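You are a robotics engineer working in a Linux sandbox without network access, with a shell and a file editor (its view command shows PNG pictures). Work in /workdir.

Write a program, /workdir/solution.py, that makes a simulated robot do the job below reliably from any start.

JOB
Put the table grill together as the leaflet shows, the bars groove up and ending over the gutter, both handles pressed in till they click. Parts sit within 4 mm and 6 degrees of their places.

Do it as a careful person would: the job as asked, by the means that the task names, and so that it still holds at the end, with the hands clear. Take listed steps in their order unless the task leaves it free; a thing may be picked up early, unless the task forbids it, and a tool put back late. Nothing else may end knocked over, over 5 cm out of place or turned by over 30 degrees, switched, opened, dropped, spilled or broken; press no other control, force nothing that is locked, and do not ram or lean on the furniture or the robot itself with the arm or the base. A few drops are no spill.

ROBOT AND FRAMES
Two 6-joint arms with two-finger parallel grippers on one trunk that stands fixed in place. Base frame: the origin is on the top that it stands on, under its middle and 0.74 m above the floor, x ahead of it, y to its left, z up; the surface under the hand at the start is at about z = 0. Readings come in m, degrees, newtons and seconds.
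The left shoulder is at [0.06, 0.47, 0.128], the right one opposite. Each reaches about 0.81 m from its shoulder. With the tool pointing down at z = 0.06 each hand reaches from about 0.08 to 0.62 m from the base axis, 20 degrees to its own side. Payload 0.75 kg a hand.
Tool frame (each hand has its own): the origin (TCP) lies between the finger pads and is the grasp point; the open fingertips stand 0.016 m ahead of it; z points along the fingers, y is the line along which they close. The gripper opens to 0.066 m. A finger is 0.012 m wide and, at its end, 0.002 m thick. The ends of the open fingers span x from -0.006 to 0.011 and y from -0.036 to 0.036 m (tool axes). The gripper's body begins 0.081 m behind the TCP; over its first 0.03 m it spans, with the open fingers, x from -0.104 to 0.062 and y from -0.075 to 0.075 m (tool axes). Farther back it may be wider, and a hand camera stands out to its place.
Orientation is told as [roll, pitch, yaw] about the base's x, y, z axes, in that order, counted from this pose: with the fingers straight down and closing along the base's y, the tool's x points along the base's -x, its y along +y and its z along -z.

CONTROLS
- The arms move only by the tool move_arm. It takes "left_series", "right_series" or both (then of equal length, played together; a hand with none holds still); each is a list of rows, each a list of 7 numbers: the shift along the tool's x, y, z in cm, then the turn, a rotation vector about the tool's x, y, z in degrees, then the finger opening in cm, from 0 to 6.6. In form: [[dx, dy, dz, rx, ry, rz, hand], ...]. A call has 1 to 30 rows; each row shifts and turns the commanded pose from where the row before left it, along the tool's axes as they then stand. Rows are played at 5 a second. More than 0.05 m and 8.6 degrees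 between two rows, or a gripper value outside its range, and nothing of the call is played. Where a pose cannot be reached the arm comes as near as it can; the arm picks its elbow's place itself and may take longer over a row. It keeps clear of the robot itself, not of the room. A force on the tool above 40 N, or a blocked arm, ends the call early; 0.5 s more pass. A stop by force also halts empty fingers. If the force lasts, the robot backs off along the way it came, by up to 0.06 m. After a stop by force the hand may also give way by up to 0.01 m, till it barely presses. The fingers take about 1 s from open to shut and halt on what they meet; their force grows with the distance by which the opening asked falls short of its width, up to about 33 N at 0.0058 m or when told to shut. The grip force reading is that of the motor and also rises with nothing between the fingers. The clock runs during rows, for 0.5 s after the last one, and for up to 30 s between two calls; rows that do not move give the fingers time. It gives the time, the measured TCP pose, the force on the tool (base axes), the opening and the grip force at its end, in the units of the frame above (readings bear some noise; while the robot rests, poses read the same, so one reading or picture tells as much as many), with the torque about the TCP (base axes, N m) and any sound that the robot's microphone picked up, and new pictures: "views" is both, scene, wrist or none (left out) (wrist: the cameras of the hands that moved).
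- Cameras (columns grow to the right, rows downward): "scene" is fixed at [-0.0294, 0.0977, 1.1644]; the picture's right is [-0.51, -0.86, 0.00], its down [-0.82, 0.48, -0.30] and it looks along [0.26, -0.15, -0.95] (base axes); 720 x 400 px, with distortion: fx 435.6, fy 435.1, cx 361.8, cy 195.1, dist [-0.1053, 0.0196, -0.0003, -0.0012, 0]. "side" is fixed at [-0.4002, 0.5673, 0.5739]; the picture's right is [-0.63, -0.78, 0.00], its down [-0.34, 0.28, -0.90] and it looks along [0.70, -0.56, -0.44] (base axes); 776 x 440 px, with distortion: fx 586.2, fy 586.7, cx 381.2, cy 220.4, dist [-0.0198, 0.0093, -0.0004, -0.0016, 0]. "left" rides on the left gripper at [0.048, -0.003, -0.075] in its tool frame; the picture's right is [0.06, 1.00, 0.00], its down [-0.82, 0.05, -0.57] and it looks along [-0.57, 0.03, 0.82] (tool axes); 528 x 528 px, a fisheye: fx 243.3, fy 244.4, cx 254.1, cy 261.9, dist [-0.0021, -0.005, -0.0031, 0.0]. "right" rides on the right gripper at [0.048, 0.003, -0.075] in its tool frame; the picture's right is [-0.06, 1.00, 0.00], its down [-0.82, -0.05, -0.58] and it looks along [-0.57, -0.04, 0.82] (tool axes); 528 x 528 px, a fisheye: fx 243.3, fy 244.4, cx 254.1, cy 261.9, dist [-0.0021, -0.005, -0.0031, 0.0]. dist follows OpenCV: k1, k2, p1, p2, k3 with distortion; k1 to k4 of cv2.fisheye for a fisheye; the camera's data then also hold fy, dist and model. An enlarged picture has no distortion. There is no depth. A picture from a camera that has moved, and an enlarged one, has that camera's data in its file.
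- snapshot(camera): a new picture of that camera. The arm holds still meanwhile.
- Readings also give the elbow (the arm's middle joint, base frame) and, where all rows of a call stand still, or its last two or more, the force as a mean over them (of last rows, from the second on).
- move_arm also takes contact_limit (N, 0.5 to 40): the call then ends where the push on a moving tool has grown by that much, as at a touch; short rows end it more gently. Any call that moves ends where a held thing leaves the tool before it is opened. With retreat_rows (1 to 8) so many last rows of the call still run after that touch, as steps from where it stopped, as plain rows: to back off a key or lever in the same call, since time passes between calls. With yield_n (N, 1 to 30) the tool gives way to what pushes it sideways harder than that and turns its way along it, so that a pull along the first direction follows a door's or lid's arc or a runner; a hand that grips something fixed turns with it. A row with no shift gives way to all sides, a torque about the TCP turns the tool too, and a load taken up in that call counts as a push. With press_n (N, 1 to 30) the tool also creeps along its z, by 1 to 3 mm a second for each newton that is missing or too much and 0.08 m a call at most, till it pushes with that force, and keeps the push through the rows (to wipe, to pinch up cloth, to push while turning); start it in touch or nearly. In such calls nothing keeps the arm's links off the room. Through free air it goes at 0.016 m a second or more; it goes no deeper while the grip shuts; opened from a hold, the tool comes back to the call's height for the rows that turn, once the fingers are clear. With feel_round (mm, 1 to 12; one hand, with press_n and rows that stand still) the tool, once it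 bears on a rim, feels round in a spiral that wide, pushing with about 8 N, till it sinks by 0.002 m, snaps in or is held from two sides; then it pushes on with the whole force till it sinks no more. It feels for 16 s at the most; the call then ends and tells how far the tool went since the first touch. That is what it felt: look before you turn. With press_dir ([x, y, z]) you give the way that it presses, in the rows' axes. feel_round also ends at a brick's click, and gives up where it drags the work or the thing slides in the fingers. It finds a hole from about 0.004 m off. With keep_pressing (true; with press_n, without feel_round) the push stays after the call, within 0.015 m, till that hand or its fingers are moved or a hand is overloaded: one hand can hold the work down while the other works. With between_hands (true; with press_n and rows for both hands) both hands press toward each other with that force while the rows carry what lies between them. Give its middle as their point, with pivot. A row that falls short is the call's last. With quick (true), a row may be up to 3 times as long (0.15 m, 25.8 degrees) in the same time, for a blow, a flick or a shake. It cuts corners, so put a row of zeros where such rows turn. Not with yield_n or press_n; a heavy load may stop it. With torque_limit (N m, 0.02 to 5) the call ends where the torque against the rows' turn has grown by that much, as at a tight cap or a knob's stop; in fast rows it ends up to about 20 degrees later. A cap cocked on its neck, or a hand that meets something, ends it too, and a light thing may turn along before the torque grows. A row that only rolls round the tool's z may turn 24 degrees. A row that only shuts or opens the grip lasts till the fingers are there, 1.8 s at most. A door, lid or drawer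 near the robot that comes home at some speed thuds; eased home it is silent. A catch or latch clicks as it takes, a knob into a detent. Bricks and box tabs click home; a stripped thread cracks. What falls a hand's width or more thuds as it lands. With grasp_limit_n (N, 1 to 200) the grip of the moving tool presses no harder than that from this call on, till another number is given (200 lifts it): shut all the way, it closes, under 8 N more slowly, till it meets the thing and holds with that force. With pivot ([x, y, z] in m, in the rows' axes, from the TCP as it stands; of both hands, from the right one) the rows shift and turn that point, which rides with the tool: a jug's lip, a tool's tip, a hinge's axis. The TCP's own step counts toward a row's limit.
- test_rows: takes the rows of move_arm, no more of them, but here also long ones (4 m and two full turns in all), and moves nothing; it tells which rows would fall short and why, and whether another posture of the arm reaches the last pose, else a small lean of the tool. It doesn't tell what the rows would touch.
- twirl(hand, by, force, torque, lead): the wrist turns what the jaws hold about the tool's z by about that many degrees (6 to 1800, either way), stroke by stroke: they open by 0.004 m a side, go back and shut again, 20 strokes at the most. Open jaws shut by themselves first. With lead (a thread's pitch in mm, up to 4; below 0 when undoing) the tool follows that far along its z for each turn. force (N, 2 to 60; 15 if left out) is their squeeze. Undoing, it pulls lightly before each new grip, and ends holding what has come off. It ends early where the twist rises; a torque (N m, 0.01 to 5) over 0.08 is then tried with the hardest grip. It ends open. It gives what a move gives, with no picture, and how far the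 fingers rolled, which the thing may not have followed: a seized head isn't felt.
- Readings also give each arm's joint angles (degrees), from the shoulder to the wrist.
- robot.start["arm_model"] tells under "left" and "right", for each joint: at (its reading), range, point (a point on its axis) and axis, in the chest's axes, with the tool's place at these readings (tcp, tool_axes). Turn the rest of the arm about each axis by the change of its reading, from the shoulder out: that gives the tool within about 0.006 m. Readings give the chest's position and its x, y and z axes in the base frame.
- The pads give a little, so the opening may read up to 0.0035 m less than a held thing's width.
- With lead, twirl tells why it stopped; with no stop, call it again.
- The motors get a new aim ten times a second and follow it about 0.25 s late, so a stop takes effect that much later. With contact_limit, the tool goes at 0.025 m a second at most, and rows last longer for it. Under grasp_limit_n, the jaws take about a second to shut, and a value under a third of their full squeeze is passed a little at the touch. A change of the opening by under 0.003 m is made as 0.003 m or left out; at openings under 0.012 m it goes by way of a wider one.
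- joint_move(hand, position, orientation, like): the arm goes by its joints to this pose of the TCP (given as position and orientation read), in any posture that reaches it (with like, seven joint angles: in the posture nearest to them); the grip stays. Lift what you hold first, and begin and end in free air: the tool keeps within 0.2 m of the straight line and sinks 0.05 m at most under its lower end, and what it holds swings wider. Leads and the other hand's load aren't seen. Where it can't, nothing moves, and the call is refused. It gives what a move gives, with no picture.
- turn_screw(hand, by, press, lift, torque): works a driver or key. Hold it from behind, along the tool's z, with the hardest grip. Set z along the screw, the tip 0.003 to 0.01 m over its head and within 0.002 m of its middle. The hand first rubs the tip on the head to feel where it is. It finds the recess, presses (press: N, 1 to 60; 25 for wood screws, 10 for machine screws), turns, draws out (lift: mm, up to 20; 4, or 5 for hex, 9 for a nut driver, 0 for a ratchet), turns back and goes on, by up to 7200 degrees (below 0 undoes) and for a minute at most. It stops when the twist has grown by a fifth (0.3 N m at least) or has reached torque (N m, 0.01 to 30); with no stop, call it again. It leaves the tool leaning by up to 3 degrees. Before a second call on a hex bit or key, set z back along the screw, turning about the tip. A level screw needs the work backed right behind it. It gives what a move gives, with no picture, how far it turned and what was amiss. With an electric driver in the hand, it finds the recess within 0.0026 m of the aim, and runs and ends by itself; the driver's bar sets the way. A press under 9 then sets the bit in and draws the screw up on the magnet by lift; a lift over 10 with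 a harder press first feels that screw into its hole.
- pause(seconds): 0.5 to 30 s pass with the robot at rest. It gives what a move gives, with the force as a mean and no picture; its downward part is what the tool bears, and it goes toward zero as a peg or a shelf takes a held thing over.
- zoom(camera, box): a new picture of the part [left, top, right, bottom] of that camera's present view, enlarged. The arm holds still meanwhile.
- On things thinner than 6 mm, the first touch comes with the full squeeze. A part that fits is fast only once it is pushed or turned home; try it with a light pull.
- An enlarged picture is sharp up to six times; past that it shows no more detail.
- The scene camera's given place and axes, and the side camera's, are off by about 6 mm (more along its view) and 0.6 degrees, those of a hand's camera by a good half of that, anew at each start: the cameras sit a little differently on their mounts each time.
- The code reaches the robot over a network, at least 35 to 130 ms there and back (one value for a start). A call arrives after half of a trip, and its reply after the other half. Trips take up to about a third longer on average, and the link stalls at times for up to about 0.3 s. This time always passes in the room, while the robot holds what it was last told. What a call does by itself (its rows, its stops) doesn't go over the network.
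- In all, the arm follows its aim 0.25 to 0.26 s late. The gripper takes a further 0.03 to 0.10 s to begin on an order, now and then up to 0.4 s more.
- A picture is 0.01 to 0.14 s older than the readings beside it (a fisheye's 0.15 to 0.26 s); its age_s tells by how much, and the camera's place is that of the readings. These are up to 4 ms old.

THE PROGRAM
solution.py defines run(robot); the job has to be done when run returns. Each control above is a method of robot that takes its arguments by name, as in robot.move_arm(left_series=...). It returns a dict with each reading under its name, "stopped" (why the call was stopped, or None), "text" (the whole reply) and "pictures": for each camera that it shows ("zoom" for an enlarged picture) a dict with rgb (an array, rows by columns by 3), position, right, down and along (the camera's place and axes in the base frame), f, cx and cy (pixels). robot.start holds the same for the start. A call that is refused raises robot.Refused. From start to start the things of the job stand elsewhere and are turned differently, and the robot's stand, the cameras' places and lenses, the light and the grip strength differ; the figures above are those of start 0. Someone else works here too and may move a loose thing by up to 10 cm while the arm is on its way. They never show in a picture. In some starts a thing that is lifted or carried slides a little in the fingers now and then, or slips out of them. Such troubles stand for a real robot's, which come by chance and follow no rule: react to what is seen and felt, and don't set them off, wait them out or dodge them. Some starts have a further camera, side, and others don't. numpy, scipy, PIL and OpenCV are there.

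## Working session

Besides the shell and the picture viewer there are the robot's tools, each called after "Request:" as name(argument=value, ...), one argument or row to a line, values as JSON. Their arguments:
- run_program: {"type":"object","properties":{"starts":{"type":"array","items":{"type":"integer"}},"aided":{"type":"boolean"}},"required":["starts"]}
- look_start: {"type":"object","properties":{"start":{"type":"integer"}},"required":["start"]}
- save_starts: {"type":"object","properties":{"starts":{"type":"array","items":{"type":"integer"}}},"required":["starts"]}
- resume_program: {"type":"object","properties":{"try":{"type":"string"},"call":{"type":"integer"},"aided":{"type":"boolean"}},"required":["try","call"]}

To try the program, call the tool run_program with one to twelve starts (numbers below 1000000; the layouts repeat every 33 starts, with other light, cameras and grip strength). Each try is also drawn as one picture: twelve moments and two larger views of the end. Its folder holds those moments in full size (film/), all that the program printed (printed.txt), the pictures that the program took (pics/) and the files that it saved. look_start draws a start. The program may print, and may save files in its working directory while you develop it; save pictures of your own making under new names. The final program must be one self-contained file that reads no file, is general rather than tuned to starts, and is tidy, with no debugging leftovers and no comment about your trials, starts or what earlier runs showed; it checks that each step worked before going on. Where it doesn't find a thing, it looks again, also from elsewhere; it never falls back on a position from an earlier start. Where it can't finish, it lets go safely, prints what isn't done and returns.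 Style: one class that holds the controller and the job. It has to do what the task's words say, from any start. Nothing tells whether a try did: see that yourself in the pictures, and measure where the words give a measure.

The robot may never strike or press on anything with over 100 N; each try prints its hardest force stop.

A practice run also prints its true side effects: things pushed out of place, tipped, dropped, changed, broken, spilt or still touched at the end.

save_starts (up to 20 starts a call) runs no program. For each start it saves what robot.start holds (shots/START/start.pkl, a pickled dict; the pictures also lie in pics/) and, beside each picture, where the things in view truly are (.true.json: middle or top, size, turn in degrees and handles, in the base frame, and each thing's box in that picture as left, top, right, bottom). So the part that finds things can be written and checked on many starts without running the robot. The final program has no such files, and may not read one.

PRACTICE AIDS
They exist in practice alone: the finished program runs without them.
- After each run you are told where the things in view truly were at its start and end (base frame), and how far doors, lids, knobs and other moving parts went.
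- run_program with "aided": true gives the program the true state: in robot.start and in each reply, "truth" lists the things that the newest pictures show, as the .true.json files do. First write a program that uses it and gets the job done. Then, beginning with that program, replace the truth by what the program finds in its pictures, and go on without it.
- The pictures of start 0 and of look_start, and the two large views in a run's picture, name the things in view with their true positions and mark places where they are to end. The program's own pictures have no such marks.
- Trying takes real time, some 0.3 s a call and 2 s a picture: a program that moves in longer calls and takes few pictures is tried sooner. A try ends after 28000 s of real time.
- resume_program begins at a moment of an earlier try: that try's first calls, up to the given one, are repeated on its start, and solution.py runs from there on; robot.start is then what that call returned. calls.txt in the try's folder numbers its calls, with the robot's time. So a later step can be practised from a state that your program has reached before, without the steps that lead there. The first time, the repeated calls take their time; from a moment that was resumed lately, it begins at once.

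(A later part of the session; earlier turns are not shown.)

```bash
cd /workdir; sed -n 400,780p src/f_job.py
```

```text
            self.check_grill()

    def list_things(self, chart, known, kind):
        """Renews the list of things from a chart. Gives the finds, with the weak new ones of this kind left unlisted.

        A thing that was listed before stays where too few of its kind are clearly seen now.
        """
        found = survey(chart, {each: count - number_of(each, known) for each, count in STOCK.items()}, known)
        found = [t for t in found if not any(alike(t, phantom) for phantom in self.phantoms)]
        for thing in found:
            before = next((t for t in self.things if alike(t, thing)), None)
            thing.merit = before.merit if before else UNSETTLED * bool(self.things)
        listed = [t for t in found if t.kind != kind or t.merit < UNSETTLED / 3 or t.score > 0.55]
        clear = known + [t for t in listed if t.score > 0.6]
        missed = [t for t in self.things if number_of(t.kind, clear) < STOCK.get(t.kind, 0) and not among(t, known)
                  and not any(alike(t, f, 0.03) or (f.kind == t.kind and near_by(t, f, 0.005)) for f in listed)]
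        self.things = known + listed + missed
        return found

    def adopt(self, T):
        """Takes this for the pose of the firebox, with all that is built into it."""
        self.firebox = self.firebox or Record(kind="firebox")
        self.firebox.T = level(T)
        for thing in self.placed.values():
            thing.T = self.firebox.T @ thing.within
        self.loosen_firebox(12, 1.5)

    def calibrate(self):
        """Learns each arm's errors, and the firebox's place and which way round it stands, from pictures of it."""
        lead = 0.0
        for hand in self.hands:
            self.retire(hand)
            good, bad, needed = 0, 0, max(8 - hand.anchors, 2)
            while good < needed and bad < good + 5:
                distances, margin = ((0.22, 0.34), 0.03) if good > 1 else ((0.3, 0.36), 0.039)
                sight = self.go_and_look(hand, self.firebox, (), distances, 40, margin)
                good, bad = good + sight.anchored, bad + (not sight.anchored)
                if sight.anchored:
                    right, wrong = (fit_pose([sight], SHAPES["firebox"], self.firebox.T @ spin(z=z), spread(1, 0.3), 8)
                                    for z in (0, 180))
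                    lead += conviction(right) - conviction(wrong)
                if lead < -15:
                    self.adopt(self.firebox.T @ spin(z=180))
                    lead = -lead
            self.retire(hand)
            if good < 0.6 * needed:
                raise Lost("the firebox is not where it was seen")

    def sight_firebox(self):
        """Two sights of the firebox, if it still stands about where it stood."""
        sights = []
        for hand in self.hands * 2:
            if len(sights) < 2:
                self.retire(self.other(hand))
                self.loosen_firebox(2, 0.7)
                sight = self.go_and_look(hand, self.firebox, (), (0.22, 0.32), 45)
                sights += [sight] * sight.anchored
        return sights

    def check_grill(self):
        """Looks over the parts that are built in. Those that are seen to have left their seats count as loose again."""
        sights = self.sight_firebox()
        if not sights:
            raise Lost("the firebox is not where it was")
        for step in reversed(STEPS):
            thing = self.placed.get(step.name)
            if not thing or any(t.kind in COVERS.get(step.kind, ()) for t in self.placed.values()):
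                continue
            wide = [Record(**vars(sight) | {"blockers": sight.hands + self.solids(thing)}) for sight in sights]
            if self.is_astray(wide, step, thing) and not (step.kind == "handle" and thing.home):
                hand, closer = self.nearest_hand(thing.T), []
                self.retire(self.other(hand))
                for _ in range(2):
                    closer.append(self.go_and_look(hand, thing, closer))
                if self.is_astray(closer, step, thing):
                    thing.merit = UNSETTLED
                    del self.placed[step.name]

    def is_astray(self, sights, step, thing):
        """Whether the sights show that a part has left its seat."""
        fit = fit_near(sights, thing.kind, self.firebox.T @ thing.within, 2)
        distance, angle = mismatch(thing.kind, fit.T, self.firebox.T @ step.seat)
        return fit.count > 12 and (min(fit.support, fit.firmness) < 0.42 or distance > 3.3 * MM or angle > 5 * DEG)

    def close_charts(self):
        """Charts from the hand cameras, one after the other: where something fell, then all over the table."""
        spots = [thing.T[:2, 3] for thing in self.fallen]
        spots += itertools.product((0.42, 0.2), (0.12, -0.12, 0.36, -0.36))
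        for spot in np.array(spots):
            target = Record(kind="cup", T=pose([*spot, 0.03]))
            hand = self.nearest_hand(target.T)
            self.retire(self.other(hand))
            with contextlib.suppress(Trouble):
                sight = self.go_and_look(hand, target, (), (0.3, 0.36), 55)
                sight.wide.T = sight.camera
                yield make_chart([sight.wide], spot - 0.22, spot + 0.22)

    def look_around(self, kind):
        for chart in self.close_charts():
            if found := survey(chart, {kind: 1}, []):
                return found
        raise Lost(f"the {kind} is not to be seen")

    def seek(self, kind, chart, doubtful):
        """Looks for a part that may have fallen onto other things, till a closer look bears out one of the finds."""
        for count, chart in enumerate(itertools.chain([chart], self.close_charts())):
            finds = strays(chart, kind, self.things)[:6]
            finds.sort(key=lambda find: 0.2 * sum(alike(find, phantom) for phantom in self.phantoms) - find.score)
            others = [t for t in doubtful if not any(alike(t, find) for find in finds[:3])]
            for thing in finds[:1] if count else finds[:3] + others:
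                thing.merit = UNSETTLED
                self.things.append(thing)
                try:
                    return self.inspect(self.nearest_hand(thing.T), thing)
                except Trouble:
                    self.forget(thing)

    def refit(self, thing, sights):
        """The best fit of a loose thing to the sights, over the ways that it may lie."""
        def fitted(poses, shift, turn, tries):
            fits = [fit_pose(sights, SHAPES[kind], T, spread(shift, turn, T[:3, :3]), tries) for T in poses]
            for fit in fits:
                fit.firmness -= 24 * np.clip(unrest(kind, fit.T[None], solids)[0] - 0.003, 0, 0.015)
                fit.firmness -= 1.5 * max(0.2 - grip_colouring(sights, fit.T), 0) if kind == "handle" else 0
            return [fit for fit in fits if apply(fit.T, SHAPES[kind].corners)[:, 2].min() > -0.009
                    and not any(alike(Record(kind=kind, T=fit.T), t, 0.01) for t in others)]

        def leaning(T, roll):
            return leanings(kind, T @ middle @ spin(x=roll) @ inv(middle), eye, solids)

        kind, solids, others = thing.kind, self.solids(thing), [t for t in self.things if t is not thing]
        eye, middle = thing.T[:3, 3] + UP if thing.eye is None else thing.eye, pose(middle_of(kind, np.eye(4)))
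        fits = [Record(T=thing.T, support=0, firmness=0, count=1000, each=np.zeros(len(sights)))]
        fits += fitted(rolled(kind, thing.T, eye), 5, (9, 5, 5) if kind == "handle" else (5, 1.5, 2), 48)
        best = max(fits, key=conviction)
        if min(*best.each[-2:], best.firmness + 0.05) < 0.55 or thing.merit > UNSETTLED / 3 or self.failures:
            for roll in range(0, 180 if kind == "brick" else 360, 30):
                fits += fitted(leaning(thing.T, roll)[:3], 7, (12, 4, 3), 16)
            best = max(fits, key=conviction)
            if best.support + best.firmness < 1.2:
                for T, side, roll in itertools.product((thing.T, best.T), (-30, -15, 15, 30), (0, 90, 180, 270)):
                    fits += fitted(leaning(shifted(T, level(T)[:3, 1] * side * MM), roll)[:1], 7, (20, 4, 4), 16)
                best = max(fits, key=conviction)
            best = max([best] + fitted([best.T], 4, (8, 2, 2), 48), key=conviction)
        if best.firmness < 0.66:
            best = max([best] + fitted(slid(best.T), 2.5, 2, 16), key=conviction)
        if kind == "handle":
            poses = [best.T @ spin(x=roll) for roll in (-30, -15, 0, 15, 30, 150, 165, 180, 195, 210)]
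            best = max([best] + fitted(poses, 1.5, (7, 2, 2), 16), key=conviction)
        return best

    def inspect(self, hand, thing):
        """Measures a loose thing and its neighbours from two sides."""
        self.retire(self.other(hand))
        sights, grill = [], [(SHAPES[t.kind], t.T) for t in (self.firebox, *self.placed.values())]
        while True:
            sight = self.go_and_look(hand, thing, sights)
            sight.colour = beside_table(np.log(sight.wide.image), sight.wide.image.max(-1) > 24)
            explain(sight, grill)
            sights.append(sight)
            if len(sights) < 2:
                continue
            fit = self.refit(thing, sights)
            quality = (fit.support + fit.firmness) / 2
            merit = min(quality, fit.firmness + 0.05)
            if min(merit, *fit.each[-2:]) > 0.5 or (len(sights) == 4 and merit > 0.46):
                break
            if min(quality, fit.each[-1]) < 0.35 or len(sights) == 4:
                self.phantoms.append(Record(kind=thing.kind, T=thing.T))
                self.forget(thing)
                raise Lost(f"the {thing.kind} is not where it was seen")
        thing.T, thing.eye = fit.T, None
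        for near in self.things:
            loose = near.kind != "leaflet" and not among(near, [thing, self.firebox, *self.placed.values()])
            if loose and near_by(thing, near, 0.035):
                wide = [Record(view=s.wide, camera=s.camera, doubt=None, blockers=s.hands + self.solids(near))
                        for s in sights]
                fit = fit_pose(wide, SHAPES[near.kind], near.T, spread(4, (4, 1.5, 2), near.T[:3, :3]), 24)
                if fit.support > 0.5 and fit.count > 25:
                    near.T = fit.T

    def weigh_up(self, hand):
        """Measures how the part lies in the hand, with its own camera and the other hand's; gives the sights."""
        def fitted(hold, shift, turn, tries):
            roll = turn / 3 + (10 if thing.kind in ("handle", "pan") else 1)
            covariance = spread((shift, shift / 2, shift), (roll, turn, turn / 2), self.tool(hand)[:3, :3])
            return fit_pose(sights, SHAPES[thing.kind], self.tool(hand) @ hold, covariance, tries)

        thing, tips, sights = hand.load, pose([0, 0, 8 * MM]), []
        for attempt in range(3):
            own = self.sight(hand, hand.lens, hand.q, thing)
            sights.append(self.go_and_look(self.other(hand), thing, [own, *sights], (0.18, 0.28), lowest=0))
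            if not attempt:
                sights.insert(0, self.look(hand, thing))
            fit, rivals = fitted(hand.hold, 2.5, 3, 48), [fitted(hand.hold, 9, 14, 200)]
            if max(fit.support, rivals[0].support) < 0.55:
                rivals += [fitted(tips @ spin(y=y) @ inv(tips) @ hand.hold, 9, 8, 48) for y in range(-165, 181, 15)]
            fit = max([fit] + [rival for rival in rivals if rival.support > fit.support + 0.03], key=conviction)
            if min(fit.support, fit.each[-1]) > 0.5:
                thing.T, hand.hold = fit.T, inv(self.tool(hand)) @ fit.T
                return sights
        raise Lost(f"the {thing.kind} is not to be seen in the hand")

    # ------------------------------------------------------------ planning

    def rate(self, hand, tools, widths, solids, height=0.05):
        """The cost of holding something at each of the tool poses: above CRAMPED where the fingers must squeeze in."""
        slack = np.min([self.joints_for(hand, T)[1] for T in (tools, backed(tools), raised(tools, height))], axis=0)
        cost = np.full(len(tools), np.inf)
        usable = np.flatnonzero((slack > 2 * DEG) & (tools[:, 2, 2] < -0.4))
        if len(usable):
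            spheres = gripper_spheres(tools[usable], widths[usable] + 0.006)
            room = np.minimum(clearance(spheres, solids + self.furniture, 0.008), height_of(spheres) + 0.003)
            arm = clearance(forearm_spheres(hand.arm, self.joints_for(hand, tools[usable])[0]), solids + self.furniture)
            tight = ((0.008 - room) / 0.004) ** 2 + 10 * np.maximum(0.5 - room / MM, 0)
            cost[usable] = (np.where((room > -2.5 * MM) & (arm > 0.02), tight, np.inf)
                            + np.maximum(1 - slack[usable] / (15 * DEG), 0))
        return cost + sum(3 * (norm(tools[:, :3, 3] - snag, axis=1) < 0.025) for snag in self.snags)

    def picking_costs(self, hand, thing):
        """The cost of taking a thing up with each grasp. After failures, chance has a say in it."""
        grasps = grasps_of(thing.kind)
        chance = min(self.failures, 4) * self.rng.random(len(grasps.T))
        return grasps.cost + chance + self.rate(hand, thing.T @ grasps.T, grasps.width, self.solids(thing))

    def seating_costs(self, step, thing):
        """For each hand's name, the cost of building the part in with each grasp, whichever way round."""
        grasps, costs = grasps_of(step.kind), {}
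        for hand in self.hands:
            least, tools = np.full(len(grasps.T), np.inf), self.firebox.T @ step.loose @ grasps.T
            rated = self.rate(hand, tools, grasps.width, self.solids(thing), step.hover)
            np.minimum.at(least, grasps.family, np.where(rated < CRAMPED, rated, np.inf))
            costs[hand.name] = step.care * (grasps.cost + least[grasps.family])
        return costs

    def meeting(self, giver, kind, held, taken):
        """A part's pose in the air that the giver reaches with the grasp `held`, and the other hand with `taken`."""
        count, taker = 4000, self.other(giver)
        parts = pose(self.rng.uniform([0.18, -0.2, 0.12], [0.5, 0.2, 0.34], (count, 3)),
                     Rotation.from_quat(self.rng.normal(size=(count, 4))).as_matrix())
        tools = parts[:, None] @ np.array([held, backed(held), taken, backed(taken)])
        (q, a), (p, b) = self.joints_for(giver, tools[:, :2]), self.joints_for(taker, tools[:, 2:])
        q, p, slack = q[:, 0], p[:, 0], np.minimum(a, b).min(1)
        stretch = np.max([norm(parts[:, :2, 3] - hand.arm.shoulder[:2], axis=1) for hand in self.hands], axis=0)
        cost = (2 * np.maximum(tools[:, ::2, 2, 2], 0).sum(1) - 3 * np.minimum(slack, 0.3) + 5 * parts[:, 2, 3]
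                + 0.2 * (np.abs(q[:, 3:]).sum(1) + np.abs(p[:, 3:]).sum(1))
                + 0.7 * (norm((parts - self.firebox.T)[:, :2, 3], axis=1) < 0.17) - 2 * (kind == "pan") * parts[:, 2, 2]
                + 12 * np.maximum(stretch - 0.63, 0))
        solids = self.solids(giver.load) + self.furniture
        for k in [k for k in np.argsort(cost) if slack[k] > 5 * DEG][:30]:
            spheres, part = gripper_spheres(tools[k], WIDE_OPEN), shape_spheres(SHAPES[kind], parts[k])
            arms = forearm_spheres(giver.arm, q[k]), forearm_spheres(taker.arm, p[k])
            every = np.vstack([*spheres, part, *arms])
            if (height_of(every) > 0.06 and clearance(every, solids) > 0.035
                    and clearance(np.vstack([*spheres[2:], arms[1], part]), link_solids(giver.arm, q[k])) > 0.02
                    and clearance(np.vstack([*spheres[:2], arms[0], part]), link_solids(taker.arm, p[k])) > 0.02):
                return parts[k]
        return None

    def relay(self, hand, kind, held, width, seating):
        """The cheapest hand-over from the grasp `held` that leads to the seat, at once or by handing back."""
        grasps, onward = grasps_of(kind), seating[self.other(hand).name]
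        for _ in range(2):
            options = np.argsort(onward)[:min(np.isfinite(onward).sum(), 600)]
            if len(options):
                costs = HAND_OVER + onward[options] + crowding(kind, held, width, options)
                for k in [k for k in np.argsort(costs) if np.isfinite(costs[k])][:5]:
                    place = self.meeting(hand, kind, held, grasps.T[options[k]])
                    if place is not None:
                        return Record(cost=costs[k], grasp=options[k], place=place)
            if "back" not in seating:
                seating["back"] = {}
            if hand.name not in seating["back"]:
                own, options = seating[hand.name], np.argsort(grasps.cost)[:900]
                back = np.full(len(own), np.inf)
                for k in [k for k in np.argsort(own) if np.isfinite(own[k])][:40:5]:
                    costs = own[k] + crowding(kind, grasps.T[k], grasps.width[k], options)
                    back[options] = np.minimum(back[options], costs)
                seating["back"][hand.name] = HAND_OVER + grasps.cost + back
            onward = seating["back"][hand.name]
        return None

    def plan_pick(self, thing, step, hands):
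        """The hand and grasp with which a thing gets to its seat most easily."""
        grasps, seating, plans = grasps_of(step.kind), self.seating_costs(step, thing), []
        picking = [(hand, self.picking_costs(hand, thing)) for hand in hands]
        for hand, costs in picking:
            direct = costs + seating[hand.name] - grasps.cost
            plans += [(direct.min(), hand, direct.argmin()), (costs.min() + PUT_DOWN, hand, costs.argmin())]
        for hand, costs in picking:
            order = np.argsort(costs)
            for k in order[np.unique(np.geomspace(1, max(np.isfinite(costs).sum(), 1), 14).astype(int)) - 1]:
                if costs[k] + HAND_OVER < min(plan[0] for plan in plans):
                    relay = self.relay(hand, step.kind, grasps.T[k], grasps.width[k], seating)
                    plans += [(costs[k] + relay.cost, hand, k)] if relay else []
        cost, hand, grasp = min(plans, key=lambda plan: plan[0])
        return Record(cost=cost, hand=hand, grasp=grasp)

    def choose(self, step):
        """The loose part that lies on the grill, or else is easiest to build in; and a hand to measure it with."""
        loose = self.loose(step.kind)
        middles = [apply(inv(self.firebox.T), middle_of(t.kind, t.T)) for t in loose]
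        on_grill = [t for t, (x, y, z) in zip(loose, middles) if abs(x) < 0.15 and -0.125 < y < 0.085 and z > 0.03]
        loose = on_grill or loose
        if not loose:
            raise Lost(f"no {step.kind} is to be seen")
        seating, grasps, options = self.seating_costs(step, loose[0]), grasps_of(step.kind), []
        for thing, hand in itertools.product(loose, self.hands):
            costs = self.picking_costs(hand, thing)
            cost = min((costs + seating[hand.name] - grasps.cost).min(),
                       costs.min() + HAND_OVER + min(seating[self.other(hand).name].min(), 2 * HAND_OVER),
                       100 + norm(thing.T[:3, 3] - hand.arm.shoulder))
            options.append((cost - thing.merit, thing, hand))
        return min(options, key=lambda option: option[0])[1:]

    def opening_for(self, T, width, solids):
        """The opening that leaves the fingers most room, between the part and what stands round it."""
        margins = np.array([1.7, 2.3, 3, 4, 5, 6, 8]) * MM
        room = clearance(gripper_spheres(np.tile(T, (len(margins), 1, 1)), width + 2 * margins), solids, 0.008)
        merits = np.minimum(margins, room) + np.where(room > 1.5 * MM, 0.1, -0.5) * margins
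        return width + 2 * margins[merits.argmax()]

    # ------------------------------------------------------------ handling

    def close_on(self, hand, thing, width):
        """Shuts the fingers and takes the thing as the hand's load, centred between them."""
        before, hand.opening = hand.opening, 0.0
        self.play(hand, [], still=3)
        if not width - 0.0045 < hand.gap < width + 0.003:
            self.open_to(hand, max(before, hand.gap + 0.01))
            raise Trouble(f"the fingers did not close on the {thing.kind} as they should")
        hand.load, hand.width, hand.hold = thing, width, inv(self.tool(hand)) @ thing.T

    def let_go(self, hand, opening):
        hand.load = None
        hand.opening = float(np.clip(opening, 0.012, WIDE_OPEN))
        self.play(hand, [], still=3)
        self.withdraw(hand)

    def withdraw(self, hand):
        """Draws the hand back or up, whichever touches least."""
        T = self.tool(hand)
        ends = np.array([backed(T), raised(backed(T, 0.03), 0.03), raised(T, STAND_OFF)])
        q, slack = self.joints_for(hand, T + np.array([0.1, 0.2, 0.35, 0.5, 0.75, 1])[:, None, None, None] * (ends - T))
        by_shoulder = np.linspace(hand.q, [hand.q - [0, 0.1, 0, 0, 0, 0]], 7)[1:]
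        ways = np.concatenate([q[:, slack[-1] > -2 * DEG], by_shoulder], 1)
        rooms = self.rooms(hand, ways)
        lost = np.maximum(np.minimum(self.rooms(hand, hand.q), 0.003) - rooms, 0).sum(-1)
        merit = (np.minimum(rooms.min(-1), 0.02) - 10 * lost).sum(0) - 0.001 * np.arange(ways.shape[1])
        self.follow(hand, ways[:, merit.argmax()], 0.01, still=2)

    def reach_for(self, hand, thing, grasp, solids):
        """Brings the open fingers round a thing, after a last look from close by."""
        grasps, shape = grasps_of(thing.kind), SHAPES[thing.kind]
        T = thing.T @ grasps.T[grasp]
        self.open_to(hand, self.opening_for(T, grasps.width[grasp], solids + [(shape, thing.T)]))
        self.travel(hand, backed(T), still=2)
        sight = self.look(hand, thing, closely=False)
        fit = fit_pose([sight], shape, thing.T, spread(1.5, 1))
        if fit.count > 15 and fit.support < 0.4:
            raise Lost(f"the {thing.kind} has gone")
        thing.T = fit.T
        T, floor = thing.T @ grasps.T[grasp], min(apply(thing.T, shape.corners)[:, 2].min(), 0.002)
        T = raised(T, np.clip(floor + 0.7 * MM - height_of(gripper_spheres(T, hand.opening)), 0, 0.003))
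        self.glide(hand, backed(T, 0.024))
        self.settle(hand, backed(T, 0.024), 1.3 * MM)
        free = hand.force
        self.glide(hand, T, 0.005)
        for _ in range(2):
            short = (T - self.tool(hand))[:3, 3] @ T[:3, 2]
            if (free - hand.force) @ T[:3, 2] > 14:
                if short > 0.004:
                    self.snags.append(T[:3, 3])
                    self.glide(hand, backed(T), 0.008, unload=True)
                    raise Trouble("the fingers land on something")
                T = backed(T, short)
                self.play(hand, [hand.q], unload=True)
            self.settle(hand, T, 1.3 * MM, 1)

    def pointing_at(self, tips, deviation):
        """Tool poses with the fingertips at these points, turned and leaning by chance; and how far they lean."""
```

```bash
cd /workdir; sed -n 780,1140p src/f_job.py
```

```text
        """Tool poses with the fingertips at these points, turned and leaning by chance; and how far they lean."""
        leans = self.rng.normal(0, deviation, tips.shape) * [1, 1, 0]
        axes = Rotation.from_rotvec(leans).as_matrix() @ about(2, self.rng.uniform(0, 2 * np.pi, len(tips))) @ DOWN_AXES
        return pose(tips - 16 * MM * axes[..., 2], axes), norm(leans, axis=1)

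    def pushes(self, thing, way):
        """Poses of the shut fingers behind or on a thing from which they can move it that way, with costs."""
        shape, count = SHAPES[thing.kind], 600
        on_top, middle = self.rng.random(count) < 0.3, middle_of(thing.kind, thing.T)
        edges, tops = apply(thing.T, shape.mid), apply(thing.T, top_points(shape, thing.T))
        edges, tops = (points[self.rng.integers(len(points), size=count)] for points in (edges, tops))
        behind = edges - 0.008 * way / norm(way) - 0.005 * UP
        tips = np.where(on_top[:, None], tops, np.maximum(behind, [-1, -1, 0.001]))
        tools, leans = self.pointing_at(tips, 0.25)
        room = clearance(gripper_spheres(tools, 0.0), [(shape, thing.T)])
        costs = 8 * on_top + (np.cross(tips - middle, way)[:, 2] / norm(way) / 0.03) ** 2 + 5 * leans
        usable = room > np.where(on_top, -0.003, 0.003)
        tools[on_top, 2, 3] -= 0.005
        return tools[usable], costs[usable]

    def plan_push(self, thing):
        """The hand, its pose and the way for a push that gives the fingers most room round a part."""
        shape, solids, start, ways = SHAPES[thing.kind], self.solids(thing), thing.T, []
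        given = np.minimum(clearances(shape_spheres(shape, start), solids), 0.001) - 0.002
        for angle, length in itertools.product(range(0, 360, 30), (0.012, 0.025, 0.05, 0.08)):
            way = length * (level(start) @ spin(z=angle))[:3, 0]
            path = np.array([shifted(start, way * u) for u in (0.3, 0.6, 1)])
            if (clearances(shape_spheres(shape, path), solids) > given).all():
                thing.T = path[-1]
                cost = min(self.picking_costs(hand, thing).min() for hand in self.hands)
                ways.append((min(cost, 40 - 100 * length), way))
                thing.T = start
        plans = [Record(cost=np.inf)]
        for cost, way in sorted(ways, key=lambda pair: pair[0])[:12]:
            tools, costs = self.pushes(thing, way)
            for hand in self.hands if len(tools) else ():
                total = cost + costs + sum(self.rate(hand, pose(way * u) @ tools, np.full(len(tools), -0.006), solids)
                                           for u in (0, 0.6, 1.2)) / 2
                plans.append(Record(cost=total.min(), hand=hand, T=tools[total.argmin()], way=way))
        return min(plans, key=lambda plan: plan.cost)

    def nudge(self, thing, push):
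        """Pushes or drags a part along with the shut fingertips."""
        hand, T, way = push.hand, push.T, push.way
        self.retire(self.other(hand))
        hand.opening = 0.0
        self.travel(hand, backed(T), still=2)
        self.glide(hand, backed(T, 0.012))
        self.settle(hand, backed(T, 0.012))
        self.sink(hand, T)
        thing.T, thing.merit, self.fallen = shifted(thing.T, way), UNSETTLED, [thing]
        self.glide(hand, shifted(T, way * (1 + 0.009 / norm(way))), 0.004)
        self.glide(hand, backed(self.tool(hand)), 0.008, unload=True)

    def pick(self, step):
        """Takes up a part for this step, and gives the hand that holds it; none if the part is at a seat already."""
        thing, hand = self.choose(step)
        self.inspect(hand, thing)
        if any(self.register(each, thing) for each in STEPS if each.kind == step.kind and each.name not in self.placed):
            return None
        thing.merit -= 5
        plan = self.plan_pick(thing, step, self.hands)
        if plan.hand is not hand and np.isfinite(plan.cost):
            hand = plan.hand
            self.inspect(hand, thing)
            plan = self.plan_pick(thing, step, [hand])
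        grasps = grasps_of(thing.kind)
        tight = self.rate(hand, thing.T @ grasps.T[[plan.grasp]], grasps.width[[plan.grasp]], self.solids(thing))[0]
        on_table = middle_of(thing.kind, thing.T)[2] < 0.025
        may_push = self.failures % 3 == 2 or (self.failures % 3 == 0 and on_table)
        if not np.isfinite(plan.cost) or (tight > CRAMPED and may_push):
            push = self.plan_push(thing)
            if push.cost < (tight + 10 if np.isfinite(plan.cost) else np.inf):
                self.nudge(thing, push)
                raise Trouble(f"the {thing.kind} had to be pushed free")
        if not np.isfinite(plan.cost):
            raise Trouble(f"no hand gets at the {thing.kind}")
        self.reach_for(hand, thing, plan.grasp, self.solids(thing))
        self.close_on(hand, thing, grasps.width[plan.grasp])
        self.glide(hand, raised(self.tool(hand), 0.05), 0.008)
        return hand

    def hand_over(self, giver, relay):
        """Passes the load to the other hand, and gives that hand."""
        taker, thing = self.other(giver), giver.load
        self.retire(taker)
        self.travel(giver, relay.place @ inv(giver.hold), still=2)
        self.weigh_up(giver)
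        self.reach_for(taker, thing, relay.grasp, self.arm_solids(giver))
        self.close_on(taker, thing, grasps_of(thing.kind).width[relay.grasp])
        self.let_go(giver, giver.width + 0.012)
        self.retire(giver)
        return taker

    def sink(self, hand, T):
        """Goes down toward T till the hand is borne up, and gives the height at which that was."""
        free, height = hand.force[2], (self.tool(hand) - T)[2, 3]
        for _ in range(12):
            before = height
            self.glide(hand, raised(T, max(height - 0.007, -0.002)), 0.003)
            height = (self.tool(hand) - T)[2, 3]
            if height < 0.0005 or (hand.force[2] - free > 6 and before - height < 0.005):
                break
        return height

    def lower(self, hand, goal, mouth, lead):
        """Lowers the load into its guides, `lead` to the side; where it lands on their rim, it lifts and tries anew.

        Tells whether it went down.
        """
        T, height = shifted(goal @ inv(hand.hold), lead), mouth
        handle = hand.load.kind == "handle"
        for attempt in range(2 if handle else 4):
            aim = shifted(T, [*self.rng.normal(0, attempt * 0.15 * MM, 2), 0])
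            self.glide(hand, raised(aim, height + 0.009), unload=attempt > 0)
            for above in (0.006, 0.004, 0.0025):
                now = (self.tool(hand) - T)[2, 3]
                self.settle(hand, raised(aim, min(height + above, max(now - 0.001, height + 0.001))), 0.5 * MM, 1)
            height = self.sink(hand, aim)
            if height < (6 if handle else 2.2 + 0.4 * attempt) * MM:
                break
        else:
            self.glide(hand, raised(T, mouth + 0.02), 0.008, still=2, unload=True)
            return False
        down = self.tool(hand)
        for push in (2, 3.5, 5) if lead.any() else ():
            self.glide(hand, shifted(down, -push * lead), 0.002, unload=True)
            if (T - self.tool(hand))[:3, 3] @ lead > lead @ lead:
                break
        self.play(hand, [hand.q], unload=True)
        return True

    def seen_at_seat(self, step, thing):
        """The fit of a part about its seat, from where the hands are."""
        self.loosen_firebox(1, 0.5)
        sights = [self.look(hand, thing) for hand in self.hands]
        return fit_near(sights, thing.kind, self.firebox.T @ step.seat, 3)

    def stands_in_holes(self, step, handle):
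        """Whether a handle that is still held stands upright with its pegs in the lug's holes."""
        fit = self.seen_at_seat(step, handle)
        distance, angle = mismatch("handle", fit.T, self.firebox.T @ step.seat)
        return fit.support > 0.55 and distance < 4.5 * MM and angle < 6 * DEG

    def install(self, hand, step):
        """Measures the load over its seat, lowers it into the seat and lets go of it."""
        thing, planned = hand.load, hand.hold
        self.retire(self.other(hand))
        within = inv(self.firebox.T) @ self.goal_for(hand, step)[0]
        self.travel(hand, raised(self.firebox.T @ within, step.hover) @ inv(hand.hold), still=2)
        self.clicked = False
        for _ in range(6 if step.kind == "handle" else 3):
            self.loosen_firebox(1, 0.5)
            sights = self.weigh_up(hand)
            if not any(sight.anchored for sight in sights):
                if not any(self.go_and_look(self.other(hand), self.firebox).anchored for _ in range(2)):
                    raise Lost("the firebox is not where it was")
                self.weigh_up(hand)
            if norm(twist_between(planned, hand.hold) * np.repeat([1, 0.08], 3)) > 0.02:
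                raise Trouble(f"the {thing.kind} has shifted in the fingers")
            goal = self.firebox.T @ within
            self.glide(hand, raised(goal, step.hover) @ inv(hand.hold))
            if self.lower(hand, goal, step.mouth, self.firebox.T[:3, :3] @ step.lead):
                if step.kind != "handle" or self.clicked or self.stands_in_holes(step, thing):
                    break
                self.glide(hand, raised(self.tool(hand), step.hover), 0.008, still=2)
        else:
            self.put_down(hand, step)
            raise Trouble(f"the {thing.kind} does not go down")
        self.let_go(hand, self.opening_for(self.tool(hand), hand.width, self.solids()))
        thing.T, thing.merit = self.firebox.T @ step.seat, UNSETTLED
        self.verify(step, thing)

    def plan_press(self, handle):
        """A hand, and a pose in which its shut fingertips lie across the top of a handle's grip."""
        along = self.rng.uniform(-0.012, 0.012, 1500)
        tools, leans = self.pointing_at(handle.T[:3, 3] + along[:, None] * handle.T[:3, 0] + 9.2 * MM * UP, 0.15)
        costs = np.array([self.rate(hand, tools, np.zeros(len(tools)), self.solids(handle)) for hand in self.hands])
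        costs += (along / 0.012) ** 2 + (leans / 0.15) ** 2 + 8 * (tools[:, :3, 0] @ handle.T[:3, 0]) ** 2
        costs += min(self.failures, 3) * self.rng.random((2, 1))
        if not np.isfinite(costs.min()):
            raise Trouble("no hand gets at the handle")
        which, k = np.unravel_index(costs.argmin(), costs.shape)
        return self.hands[which], tools[k]

    def press_home(self, handle):
        """Presses a handle straight down, harder and harder till it clicks."""
        (hand, T), self.clicked = self.plan_press(handle), False
        self.retire(self.other(hand))
        hand.opening = 0.0
        self.travel(hand, backed(T), still=2)
        self.glide(hand, raised(T, 0.008))
        self.settle(hand, raised(T, 0.006))
        try:
            self.sink(hand, T)
            for force in (12, 18, 24, 29, 33, 35, 36, 36):
                if not self.clicked and norm((T - self.tool(hand))[:3, 3]) < 0.009:
                    self.bear_down(hand, force)
        finally:
            handle.home = self.clicked
        self.play(hand, [hand.q], still=2, unload=True)
        self.glide(hand, backed(self.tool(hand)))
        if not handle.home:
            raise Trouble("the handle does not click")

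    def verify(self, step, thing):
        """Makes sure that a part just let go sits at its seat."""
        fit = self.seen_at_seat(step, thing)
        if not (step.kind == "handle" and self.clicked):
            if fit.support < 0.4:
                raise Lost(f"the {thing.kind} is not at its seat")
            if fit.firmness < 0.42:
                raise Trouble(f"the {thing.kind} is not clearly seen at its seat")
            thing.T = fit.T
        if not self.register(step, thing):
            raise Trouble(f"the {thing.kind} does not sit right")
        thing.home |= self.clicked

    def register(self, step, thing):
        """Counts a part as built in for this step if it lies at the step's seat, and tells whether it does."""
        distance, angle = mismatch(thing.kind, thing.T, self.firebox.T @ step.seat)
        if distance < 3 * MM and angle < 4.5 * DEG:
            self.snags = []
            thing.within, thing.home = inv(self.firebox.T) @ thing.T, step.kind != "handle"
            self.placed[step.name] = thing
        return step.name in self.placed

    def goal_for(self, hand, step):
        """The way round in which the hand best builds in its load as it now holds it, and the cost of that."""
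        goals = self.firebox.T @ step.loose @ symmetries(step.kind)
        widths = np.full(len(goals), hand.width)
        costs = self.rate(hand, goals @ inv(hand.hold), widths, self.solids(hand.load), step.hover)
        return goals[costs.argmin()], costs.min()

    def free_spots(self, hand, rests):
        """Poses of the load, in any of these rests, at which the hand can leave it on the table; the nearest first."""
        count, solids = 6000, self.solids(hand.load)
        spots = pose(self.rng.uniform([0.08, -0.55, 0], [0.55, 0.55, 0], (count, 3)),
                     about(2, self.rng.uniform(0, 2 * np.pi, count)))
        spots = spots @ np.array(rests)[self.rng.integers(len(rests), size=count)]
        spots = spots[np.argsort(np.abs(spots[:, 1, 3]) + 0.3 * spots[:, 0, 3])]
        spots = spots[self.joints_for(hand, spots @ inv(hand.hold))[1] > 5 * DEG][:1500]
        spots = spots[clearance(shape_spheres(SHAPES[hand.load.kind], spots), solids + self.furniture) > 0.025]
        return spots[self.rate(hand, spots @ inv(hand.hold), np.full(len(spots), hand.width), solids) < 2]

    def put_down(self, hand, step=None):
        """Lays the load on a free spot of the table: for a step, on one from which that is easier."""
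        thing = hand.load
        upright = pose(axes=DOWN_AXES) @ hand.hold
        upright = shifted(upright, -UP * apply(upright, SHAPES[thing.kind].corners)[:, 2].min())
        spots = self.free_spots(hand, [rest_pose(thing.kind, *rest[:2]) for rest in RESTS[thing.kind][:2]])
        spots = spots if len(spots) else self.free_spots(hand, [upright])
        if not len(spots):
            raise Trouble(f"no place to put the {thing.kind} down")
        spot, least = spots[0], np.inf
        for thing.T in spots[:120:6] if step else ():
            cost = self.plan_pick(thing, step, self.hands).cost
            spot, least = (thing.T, cost) if cost < least else (spot, least)
            if least < HAND_OVER:
                break
        T = spot @ inv(hand.hold)
        self.retire(self.other(hand))
        self.travel(hand, raised(T, 0.06))
        self.glide(hand, raised(T, 0.012 if step else 0.06))
        height = self.sink(hand, T)
        self.play(hand, [hand.q], unload=True)
        self.let_go(hand, self.opening_for(self.tool(hand), hand.width, self.solids()))
        thing.T, thing.merit, self.fallen = spot, UNSETTLED, [thing]
        if step and height > 0.005:
            raise Lost(f"the {thing.kind} does not lie on the table")

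    def build_in(self, step):
        """Brings a part to its seat, by way of the other hand or the table where one grasp will not do."""
        hand = next((hand for hand in self.hands if hand.load), None) or self.pick(step)
        for _ in range(5):
            if not hand:
                return None
            if self.goal_for(hand, step)[1] < 4 * CRAMPED:
                return self.install(hand, step)
            relay = self.relay(hand, step.kind, inv(hand.hold), hand.width, self.seating_costs(step, hand.load))
            if relay and (step.kind != "cup" or relay.cost < 2 * HAND_OVER):
                hand = self.hand_over(hand, relay)
            else:
                self.put_down(hand, step)
                hand = self.pick(step)
        raise Trouble(f"the {step.kind} does not get to its seat")

    # ------------------------------------------------------------ the job

    def back_off(self):
        """Takes the hands out of whatever they are near."""
        for hand in sorted(self.hands, key=lambda hand: bool(hand.load)):
            if not hand.load and hand.opening == 0:
                self.open_to(hand, hand.width + 0.01)
            if self.rooms(hand, hand.q).min() < 0.02:
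                self.withdraw(hand)
            if hand.inverted:
                self.unbend(hand)

    def empty_hands(self):
        for hand in self.hands:
            if hand.load:
                self.put_down(hand)

    def open_steps(self):
        return [step for step in STEPS if step.name not in self.placed or not self.placed[step.name].home]

    def build(self):
        """Takes the steps in their order, each again after a trouble. Checks the grill between kinds and at the end."""
        troubles, lost, checked_for = collections.Counter(), True, STEPS[0].kind
        while self.open_steps() or checked_for:
            steps = self.open_steps() or STEPS[-1:]
            step = next((s for s in steps if s.kind == steps[0].kind and troubles[s.name] < PATIENCE), None)
            if not step:
                return
            self.failures, coming = troubles[step.name], step.kind if self.open_steps() else None
            try:
                self.back_off()
                if lost:
                    self.empty_hands()
                    self.take_stock(step.kind)
                    lost = False
                elif checked_for != coming:
                    count = len(self.placed)
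                    self.check_grill()
                    if len(self.placed) < count:
                        raise Trouble("the grill has been disturbed")
                    checked_for = coming
                elif step.name not in self.placed:
                    self.build_in(step)
                else:
                    self.press_home(self.placed[step.name])
            except (Trouble, self.robot.Refused, ValueError) as trouble:
                print(f"{step.name}: {trouble}")
                troubles[step.name] += 1
                lost = lost or isinstance(trouble, Lost) or troubles[step.name] % 3 == 0

    def finish(self):
        """Lets go of everything, takes the hands away and tells what is left undone."""
        retreats = [functools.partial(self.retire, hand) for hand in self.hands]
        for action in (self.back_off, self.empty_hands, self.back_off, *retreats):
            with contextlib.suppress(Trouble, self.robot.Refused):
                action()
        undone = ", ".join(step.name for step in self.open_steps())
        print(f"Not done: {undone}." if undone else "The grill is put together.")


def run(robot):
    builder = GrillBuilder(robot)
    try:
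        builder.build()
    finally:
        builder.finish()
```

```bash
cd /workdir; ls runs/041_start102 | grep -v jpg | head -30; cat tools/redo.py; sed -n 1,200p tools/dev_tail.py
```

```text
calls.txt
charts.pkl
dev.txt
dump.pkl
film
film.png
moves.pkl
pics
printed.txt
solution.py
state_0072.pkl
state_0145.pkl
state_0203.pkl
state_0581.pkl
state_0964.pkl
state_1350.pkl
state_1697.pkl
state_1776.pkl
state_1861.pkl
state_1976.pkl
state_2088.pkl
state_2146.pkl
state_2221.pkl
"""Offline access to a run's dump: load(run) -> list of fit records with .sights rebuilt."""
import sys,pickle;sys.path.insert(0,'/workdir/tools')
from lib import *
import lib
np.set_printoptions(precision=1,suppress=True,linewidth=200)
NAMES=dict(SHAPES,FINGER=FINGER,PALM=PALM,LINK=LINK)
class Dump:
    def __init__(s,run):
        import glob
        s.fits,s.pics,s.start=pickle.load(open(glob.glob(f'/workdir/runs/{run}*/dump.pkl')[0],'rb'));s.cache={}
    def view(s,n):
        if n not in s.cache:
            p=dict(s.pics[n]);p['rgb']=cv2.imdecode(p['rgb'],1)[...,::-1];s.cache[n]=make_view(p)
        return s.cache[n]
    def sights(s,d):
        return [Record(view=s.view(n),camera=c,doubt=u,blockers=[(NAMES[a],b) for a,b in bl]) for n,c,u,bl in d['sights']]
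def draw(sight,shape,T,im=None,col=(0,255,0)):
    v=sight.view
    if im is None: im=np.ascontiguousarray((255*np.clip((v.image-16)/255.,0,1)**.65).astype(np.uint8))
    mid,half=seen_pieces(sight,shape,T);M=inv(sight.camera)
    for p,q in zip(project(v,apply(M,mid-.4*half)),project(v,apply(M,mid+.4*half))):
        cv2.line(im,tuple(np.round(p*16).astype(int)),tuple(np.round(q*16).astype(int)),col,1,cv2.LINE_AA,4)
    return im
def builder(path):
    b=GrillBuilder.__new__(GrillBuilder);vars(b).update(pickle.load(open(path,'rb')))
    vars(b).setdefault('snags',[]);vars(b).setdefault('cameras',collections.deque(maxlen=30))
    b.furniture=[(MAST,np.eye(4))]+[(FOOT,pose(h.arm.shoulder*[1,1,0])) for h in b.hands];return b
def moves(run):
    M=pickle.load(open(f'/workdir/runs/{run}/moves.pkl','rb'))
    calls=[int(l.split()[0]) for l in open(f'/workdir/runs/{run}/calls.txt') if 'move_arm' in l]
    return dict(zip(calls[-len(M):],M))
def chart_image(c,things,crop=None,scale=1,col=(0,255,0),im=None):
    low=c.low;high=low+np.array(c.shown.shape)*CELL/2-1e-6
    if im is None:
        im,_=top_view(c.views,low,high);im=np.ascontiguousarray((255*np.clip((np.exp(im)-16)/255,0,1)**.7).astype(np.uint8))
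        im=cv2.resize(im,None,fx=scale,fy=scale,interpolation=cv2.INTER_CUBIC)
    for t in things:
        sh=SHAPES[t.kind];i=visible_edges(c.views[0],c.views[0].T,sh,t.T)
        a,b=[(chart_pixels(c,apply(t.T,sh.mid[i]+k*sh.half[i]))+.5)*scale-.5 for k in(-.4,.4)]
        for p,q in zip(a,b): cv2.line(im,tuple(np.rint(p*16).astype(int)),tuple(np.rint(q*16).astype(int)),col,1,cv2.LINE_AA,4)
    if crop is not None:
        (x,y),r=crop;i,j=((np.array([x,y])-low)/(CELL/2)*scale).astype(int);r=int(r/(CELL/2)*scale)
        im=np.pad(im,((r,r),(r,r),(0,0)))[i:i+2*r,j:j+2*r]
    return im


# ================= dev hooks (never in the final file)
import pickle, time, traceback, sys, os, base64, zlib
np.set_printoptions(precision=1, suppress=True, linewidth=220)
_D = Record(calls=0, t0=time.time(), b=None, n=0, truth=[], sim=0, depth=0, log=[], moves=[])
_KIND={'grill firebox':'firebox','fire brick':'brick','ember pan':'pan','grease cup':'cup','grease gutter':'gutter','notched rail':'rail','grooved grill bar':'bar','wooden grill handle':'handle'}
_NAME={id(v):k for k,v in SHAPES.items()}
_NAME.update({id(FINGER):'FINGER',id(PALM):'PALM',id(LINK):'LINK'});_D.dump=[];_D.pics=[]
_mv=make_view
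def make_view(p):
    v=_mv(p);v.number=len(_D.pics);q=dict(p);q['rgb']=cv2.imencode('.jpg',np.asarray(p['rgb'])[...,::-1],[1,95])[1];_D.pics.append(q);return v
_print=print
_LOG=open('dev.txt','w')
def print(*a): _print('[%d]'%_D.calls+' '*_D.depth,*a,flush=True,file=_LOG)
class _Spy:
    def __init__(s,r): s.r=r;s.start=r.start;s.Refused=r.Refused
    def __getattr__(s,name):
        f=getattr(s.r,name)
        def g(**kw):
            r=f(**kw);_D.calls+=1;_D.sim=r.get('time',_D.sim);_D.last=r if 'left_ft_force' in r else getattr(_D,'last',0)
            if name=='move_arm': _D.moves.append((kw,{k:v for k,v in r.items() if k not in('pictures','truth')},[(h.load and h.load.kind) for h in _D.b.hands]))
            if r.get('truth'): _D.truth=r['truth']
            odd=[l for l in r['text'].split('\n') if not l.startswith(('time','left','right','chest','stops so far')) and name in('move_arm','pause')]
            if odd: print('  TEXT',odd)
            return r
        return g
def _draw(sight,shape,T):
    v=sight.view;im=np.ascontiguousarray((255*np.clip((v.image-16)/255.,0,1)**.65).astype(np.uint8))
    mid,half=seen_pieces(sight,shape,T);M=inv(sight.camera)
    for p,q in zip(project(v,apply(M,mid-.4*half)),project(v,apply(M,mid+.4*half))):
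        cv2.line(im,tuple(np.round(p*16).astype(int)),tuple(np.round(q*16).astype(int)),(0,255,0),1,cv2.LINE_AA,4)
    return cv2.resize(im,(528,528)) if im.shape[:2]!=(528,528) else im
_fit=fit_pose
def fit_pose(sights,shape,T,cov,tries=48):
    r=_fit(sights,shape,T,cov,tries);who={'refit.<locals>.fitted':'refit','weigh_up.<locals>.fitted':'weigh'}.get(sys._getframe(1).f_code.co_qualname[13:],sys._getframe(1).f_code.co_name);k=_NAME.get(id(shape))
    if who in('judge',): return r
    if who=='fit_near': who=sys._getframe(2).f_code.co_name
    tw=twist_between(T,r.T);s=''
    fr=sys._getframe(1).f_locals;h=fr.get('hand') if who=='anchor' else None
    _D.dump.append(dict(who=who,call=_D.calls,kind=k,T=T,cov=cov,tries=tries,out=r.T,support=r.support,count=r.count,truth=_D.truth,
        hand=h and (h.name,h.q-h.offsets,h.load and h.load.kind,h.lag),
        sights=[(x.view.number,x.camera,x.doubt,[(_NAME[id(a)],b) for a,b in x.blockers]) for x in sights]))
    if k in _KIND.values() and _D.truth:
        c=[np.array(t['centre'])-middle_of(k,r.T) for t in _D.truth if _KIND.get(t['name'])==k]
        if c: s='truth-fit %s'%(min(c,key=norm)*1000)
    line='fit %s/%s n=%d sup %.2f/%s firm %.2f cnt %d d %s %s %s'%(who,k,len(sights),r.support,'/'.join('%.2f'%e for e in r.each),r.firmness,r.count,tw[:3]*1000,tw[3:]/DEG,s)
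    if who=='anchor':
        if VERBOSE>3 or (r.count>60 and min(r.support,r.firmness)<.45 and VERBOSE): print(' ',line)
        return r
    if who in('inspect','is_astray') and VERBOSE<4 and (tries<48 or min(r.support,r.firmness)>.5 and norm(tw[:3])<.0025): return r
    if who=='is_astray': print(' ',line);return r
    if who=='inspect': return r
    _D.log.append((line,sights,shape,r.T,r.support,r))
    return r
def _flush():
    if not _D.log: return
    n=max(len(l[1]) for l in _D.log);last=[l for l in _D.log if len(l[1])==n]
    line,sights,shape,T,_,_=max(last,key=lambda l:conviction(l[5]))
    if VERBOSE>3:
        for l in last: print(' ',l[0])
    else: print(' ',line,' others',sorted([round(float(l[4]),2) for l in last])[::-1][:6] if len(last)>1 else '')
    cv2.imwrite('o%04d_%s.jpg'%(_D.calls,line.split()[1].replace('/','_')),np.hstack([_draw(s,shape,T) for s in sights[-3:]])[...,::-1]);_D.log=[]
def _wrap(name,show=None):
    f=getattr(GrillBuilder,name,None)
    if not f: return
    def g(self,*a,**kw):
        _flush()
        tag=' '.join(getattr(x,'name',None) or getattr(x,'kind','') for x in a if isinstance(x,Record))
        if show is None: print(name,tag);_D.depth+=1
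        try: r=f(self,*a,**kw)
        except Trouble as e:
            _flush()
            if not hasattr(e,'told'): e.told=1;print('TROUBLE',e,_miss2(self,*a) if name=='settle' else '',[x.name for x in traceback.extract_tb(sys.exc_info()[2]) if x.name!='g'])
            raise
        finally:
            if show is None: _D.depth-=1
        _flush()
        if show: s=show(self,r,*a);s and print(name,tag,s)
        return r
    setattr(GrillBuilder,name,g)
def _state(b):
    d={k:v for k,v in vars(b).items() if k!='robot' and not callable(v)}
    d['furniture']=None;d['first_views']=[];d['cameras']=collections.deque(maxlen=30)
    for h in d['hands']: h.lens.image=None
    return pickle.dumps(d)
def _miss(s,r,h,T,*a):
    t=twist_between(T,s.tool(h));return VERBOSE>3 and '%s %s lag %s F %s'%(t[:3]*1000,t[3:]/DEG,h.lag/DEG,np.array(_D.last[h.name+'_ft_force']))
def _miss2(s,h,T,*a):
    t=twist_between(T,s.tool(h));return '%s %s lag %s F %s q %s'%(t[:3]*1000,t[3:]/DEG,h.lag/DEG,h.force,h.q/DEG)
def _plan(s,p,thing,*a):
    G=grasps_of(thing.kind).T[p.grasp];return '%s cost %.1f at %s z %s'%(p.hand.name,p.cost,G[:3,3]*1000,np.round(G[:3,2],1))
def _saved(s,r,*a):
    open('state_%04d.pkl'%_D.calls,'wb').write(_state(s));return 'saved t=%.0f real %.0f'%(_D.sim,time.time()-_D.t0)
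def _within(s,r,step,thing):
    t=min((twist_between(step.seat@S,inv(s.firebox.T)@thing.T) for S in symmetries(step.kind)),key=lambda t:norm(t[3:]));return 'off seat %s %s'%(t[:3]*1000,t[3:]/DEG)
for _n in('pick','hand_over','install','put_down','take_stock','press_home','seek','nudge','check_grill','finish'): _wrap(_n)
for _n in('inspect','weigh_up','reach_for','stands_in_holes'): _wrap(_n,lambda *a:'')
_wrap('register',lambda s,r,st,t:r and sys._getframe(2).f_code.co_name!='verify' and 'READOPTED');_wrap('settle',_miss);_wrap('plan_pick',_plan);_wrap('verify',_within)
_wrap('sink',lambda s,r,h,T:'%.1f'%(r*1000));_wrap('close_on',lambda s,r,h,*a:'gap %.1f'%(h.gap*1000))
_wrap('calibrate',lambda s,r:'%s t=%d'%([(h.offsets/DEG) for h in s.hands],_D.sim))
_wrap('take_stock',lambda s,r,*a:' '.join('%s:%.2f%s'%(t.kind[:3],t.score,'!'*(t.merit>10)) for t in s.things if hasattr(t,'score') and (t.score<.55 or t.merit>10) and not among(t,s.placed.values()))+' n=%d '%len(s.things)+_saved(s,r))
_wrap('build_in',_saved)
_play=GrillBuilder.play
def _play2(s,h,path,**kw):
    fr=sys._getframe(1)
    while fr and fr.f_code.co_name not in('lower','press_home'): fr=fr.f_back
    q0,l0=h.q.copy(),h.lag.copy()
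    try: return _play(s,h,path,**kw)
    finally:
        if fr and 'T' in fr.f_locals:
            T=fr.f_locals['T'];A=s.firebox.T[:3,:3].T;t=twist_between(T,s.tool(h))
            want=twist_between(T,s.tool(h,path[-1])) if len(path) else t*0
            m='%s want %s at %s %s F %s'%(''.join(k[0] for k in kw),A@want[:3]*1000,A@t[:3]*1000,A@t[3:]/DEG,A@_D.last[h.name+'_ft_force'])
            if VERBOSE>3 and len(path): m+=' ask %s got %s lag %s'%((path[-1]-q0)/DEG,(h.q-q0)/DEG,h.lag/DEG)
            if VERBOSE>2 or kw.get('press_n') or (VERBOSE>1 and sys._getframe(3).f_code.co_name=='sink'): print(' ',m)
GrillBuilder.play=_play2
_bd=GrillBuilder.bear_down
def _bd2(s,h,f):
    T=sys._getframe(1).f_locals['T'];_bd(s,h,f);A=s.firebox.T[:3,:3].T;t=twist_between(T,s.tool(h))
    print('  bear',h.name,f,'at',A@t[:3]*1000,A@t[3:]/DEG,'F',A@h.force,'lag',h.lag/DEG,'lean %.0f'%np.degrees(np.arccos(-T[2,2])))
GrillBuilder.bear_down=_bd2
_mc=make_chart
def make_chart(views,low,high):
    c=_mc(views,low,high);b=_D.b
    if b.first_views and views[0].number==b.first_views[0].number: return c
    _D.charts.append(dict(call=_D.calls,views=[(v.number,v.T) for v in views],low=low,high=high,truth=_D.truth,placed=[(t.kind,t.T) for t in b.placed.values()],
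      firebox=b.firebox and b.firebox.T,things=[(t.kind,t.T) for t in b.things]));return c
_D.charts=[]
_st=strays
def strays(chart,kind,known):
    t=time.time();r=_st(chart,kind,known);_D.charts[-1].update(kind=kind,known=[(k.kind,k.T) for k in known])
    print('strays %.0fs'%(time.time()-t),[('%.2f'%f.score,middle_of(kind,f.T)*1000) for f in r[:4]],'truth',[(np.array(t['centre'])*1000,t['tilt']) for t in _D.truth if _KIND.get(t['name'])==kind and not any(k.kind==kind and norm(middle_of(kind,k.T)-t['centre'])<.015 for k in known)]);return r
_follow=GrillBuilder.follow;_D.rng=np.random.default_rng(int(time.time()*1000)%10**6);_D.dropped=set()
def _follow2(s,h,corners,stride,**kw):
    if DROP and h.load and stride>.02 and h.load.kind in DROP[1] and len(s.placed) not in _D.dropped and _D.rng.random()<DROP[0]:
        _D.dropped.add(len(s.placed));u=_D.rng.random()**1.5*len(corners);C=[h.q,*corners];i=int(u)
        _follow(s,h,[*corners[:i],C[i]+(C[i+1]-C[i])*(u-i+.01)],stride);print('DROP',h.load.kind,h.load.T[:3,3]*1000)
        h.opening=min(h.width+.012,.066);s.play(h,[],still=4);h.opening=0.;s.play(h,[],still=4)
    return _follow(s,h,corners,stride,**kw)
GrillBuilder.follow=_follow2
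def run(robot):
    spy=_Spy(robot)
    if RESUME:
        _D.calls=RESUME[0];b=GrillBuilder.__new__(GrillBuilder);vars(b).update(pickle.loads(zlib.decompress(base64.b64decode(RESUME[1]))));b.robot=spy;b.clicked=False
        b.furniture=[(MAST,np.eye(4))]+[(FOOT,pose(h.arm.shoulder*[1,1,0])) for h in b.hands]
    else: b=GrillBuilder(spy)
    _D.b=b
    try: SCRIPT(b)
    except Exception: _flush();print(traceback.format_exc());_print('CRASH',traceback.format_exc()[-200:])
    pickle.dump((_D.dump,_D.pics,{k:v for k,v in robot.start.items() if k!='pictures'}),open('dump.pkl','wb'))
    pickle.dump(_D.charts,open('charts.pkl','wb'))
    pickle.dump(_D.moves,open('moves.pkl','wb'))
    print('END sim %.0f real %.0f'%(_D.sim,time.time()-_D.t0))
```

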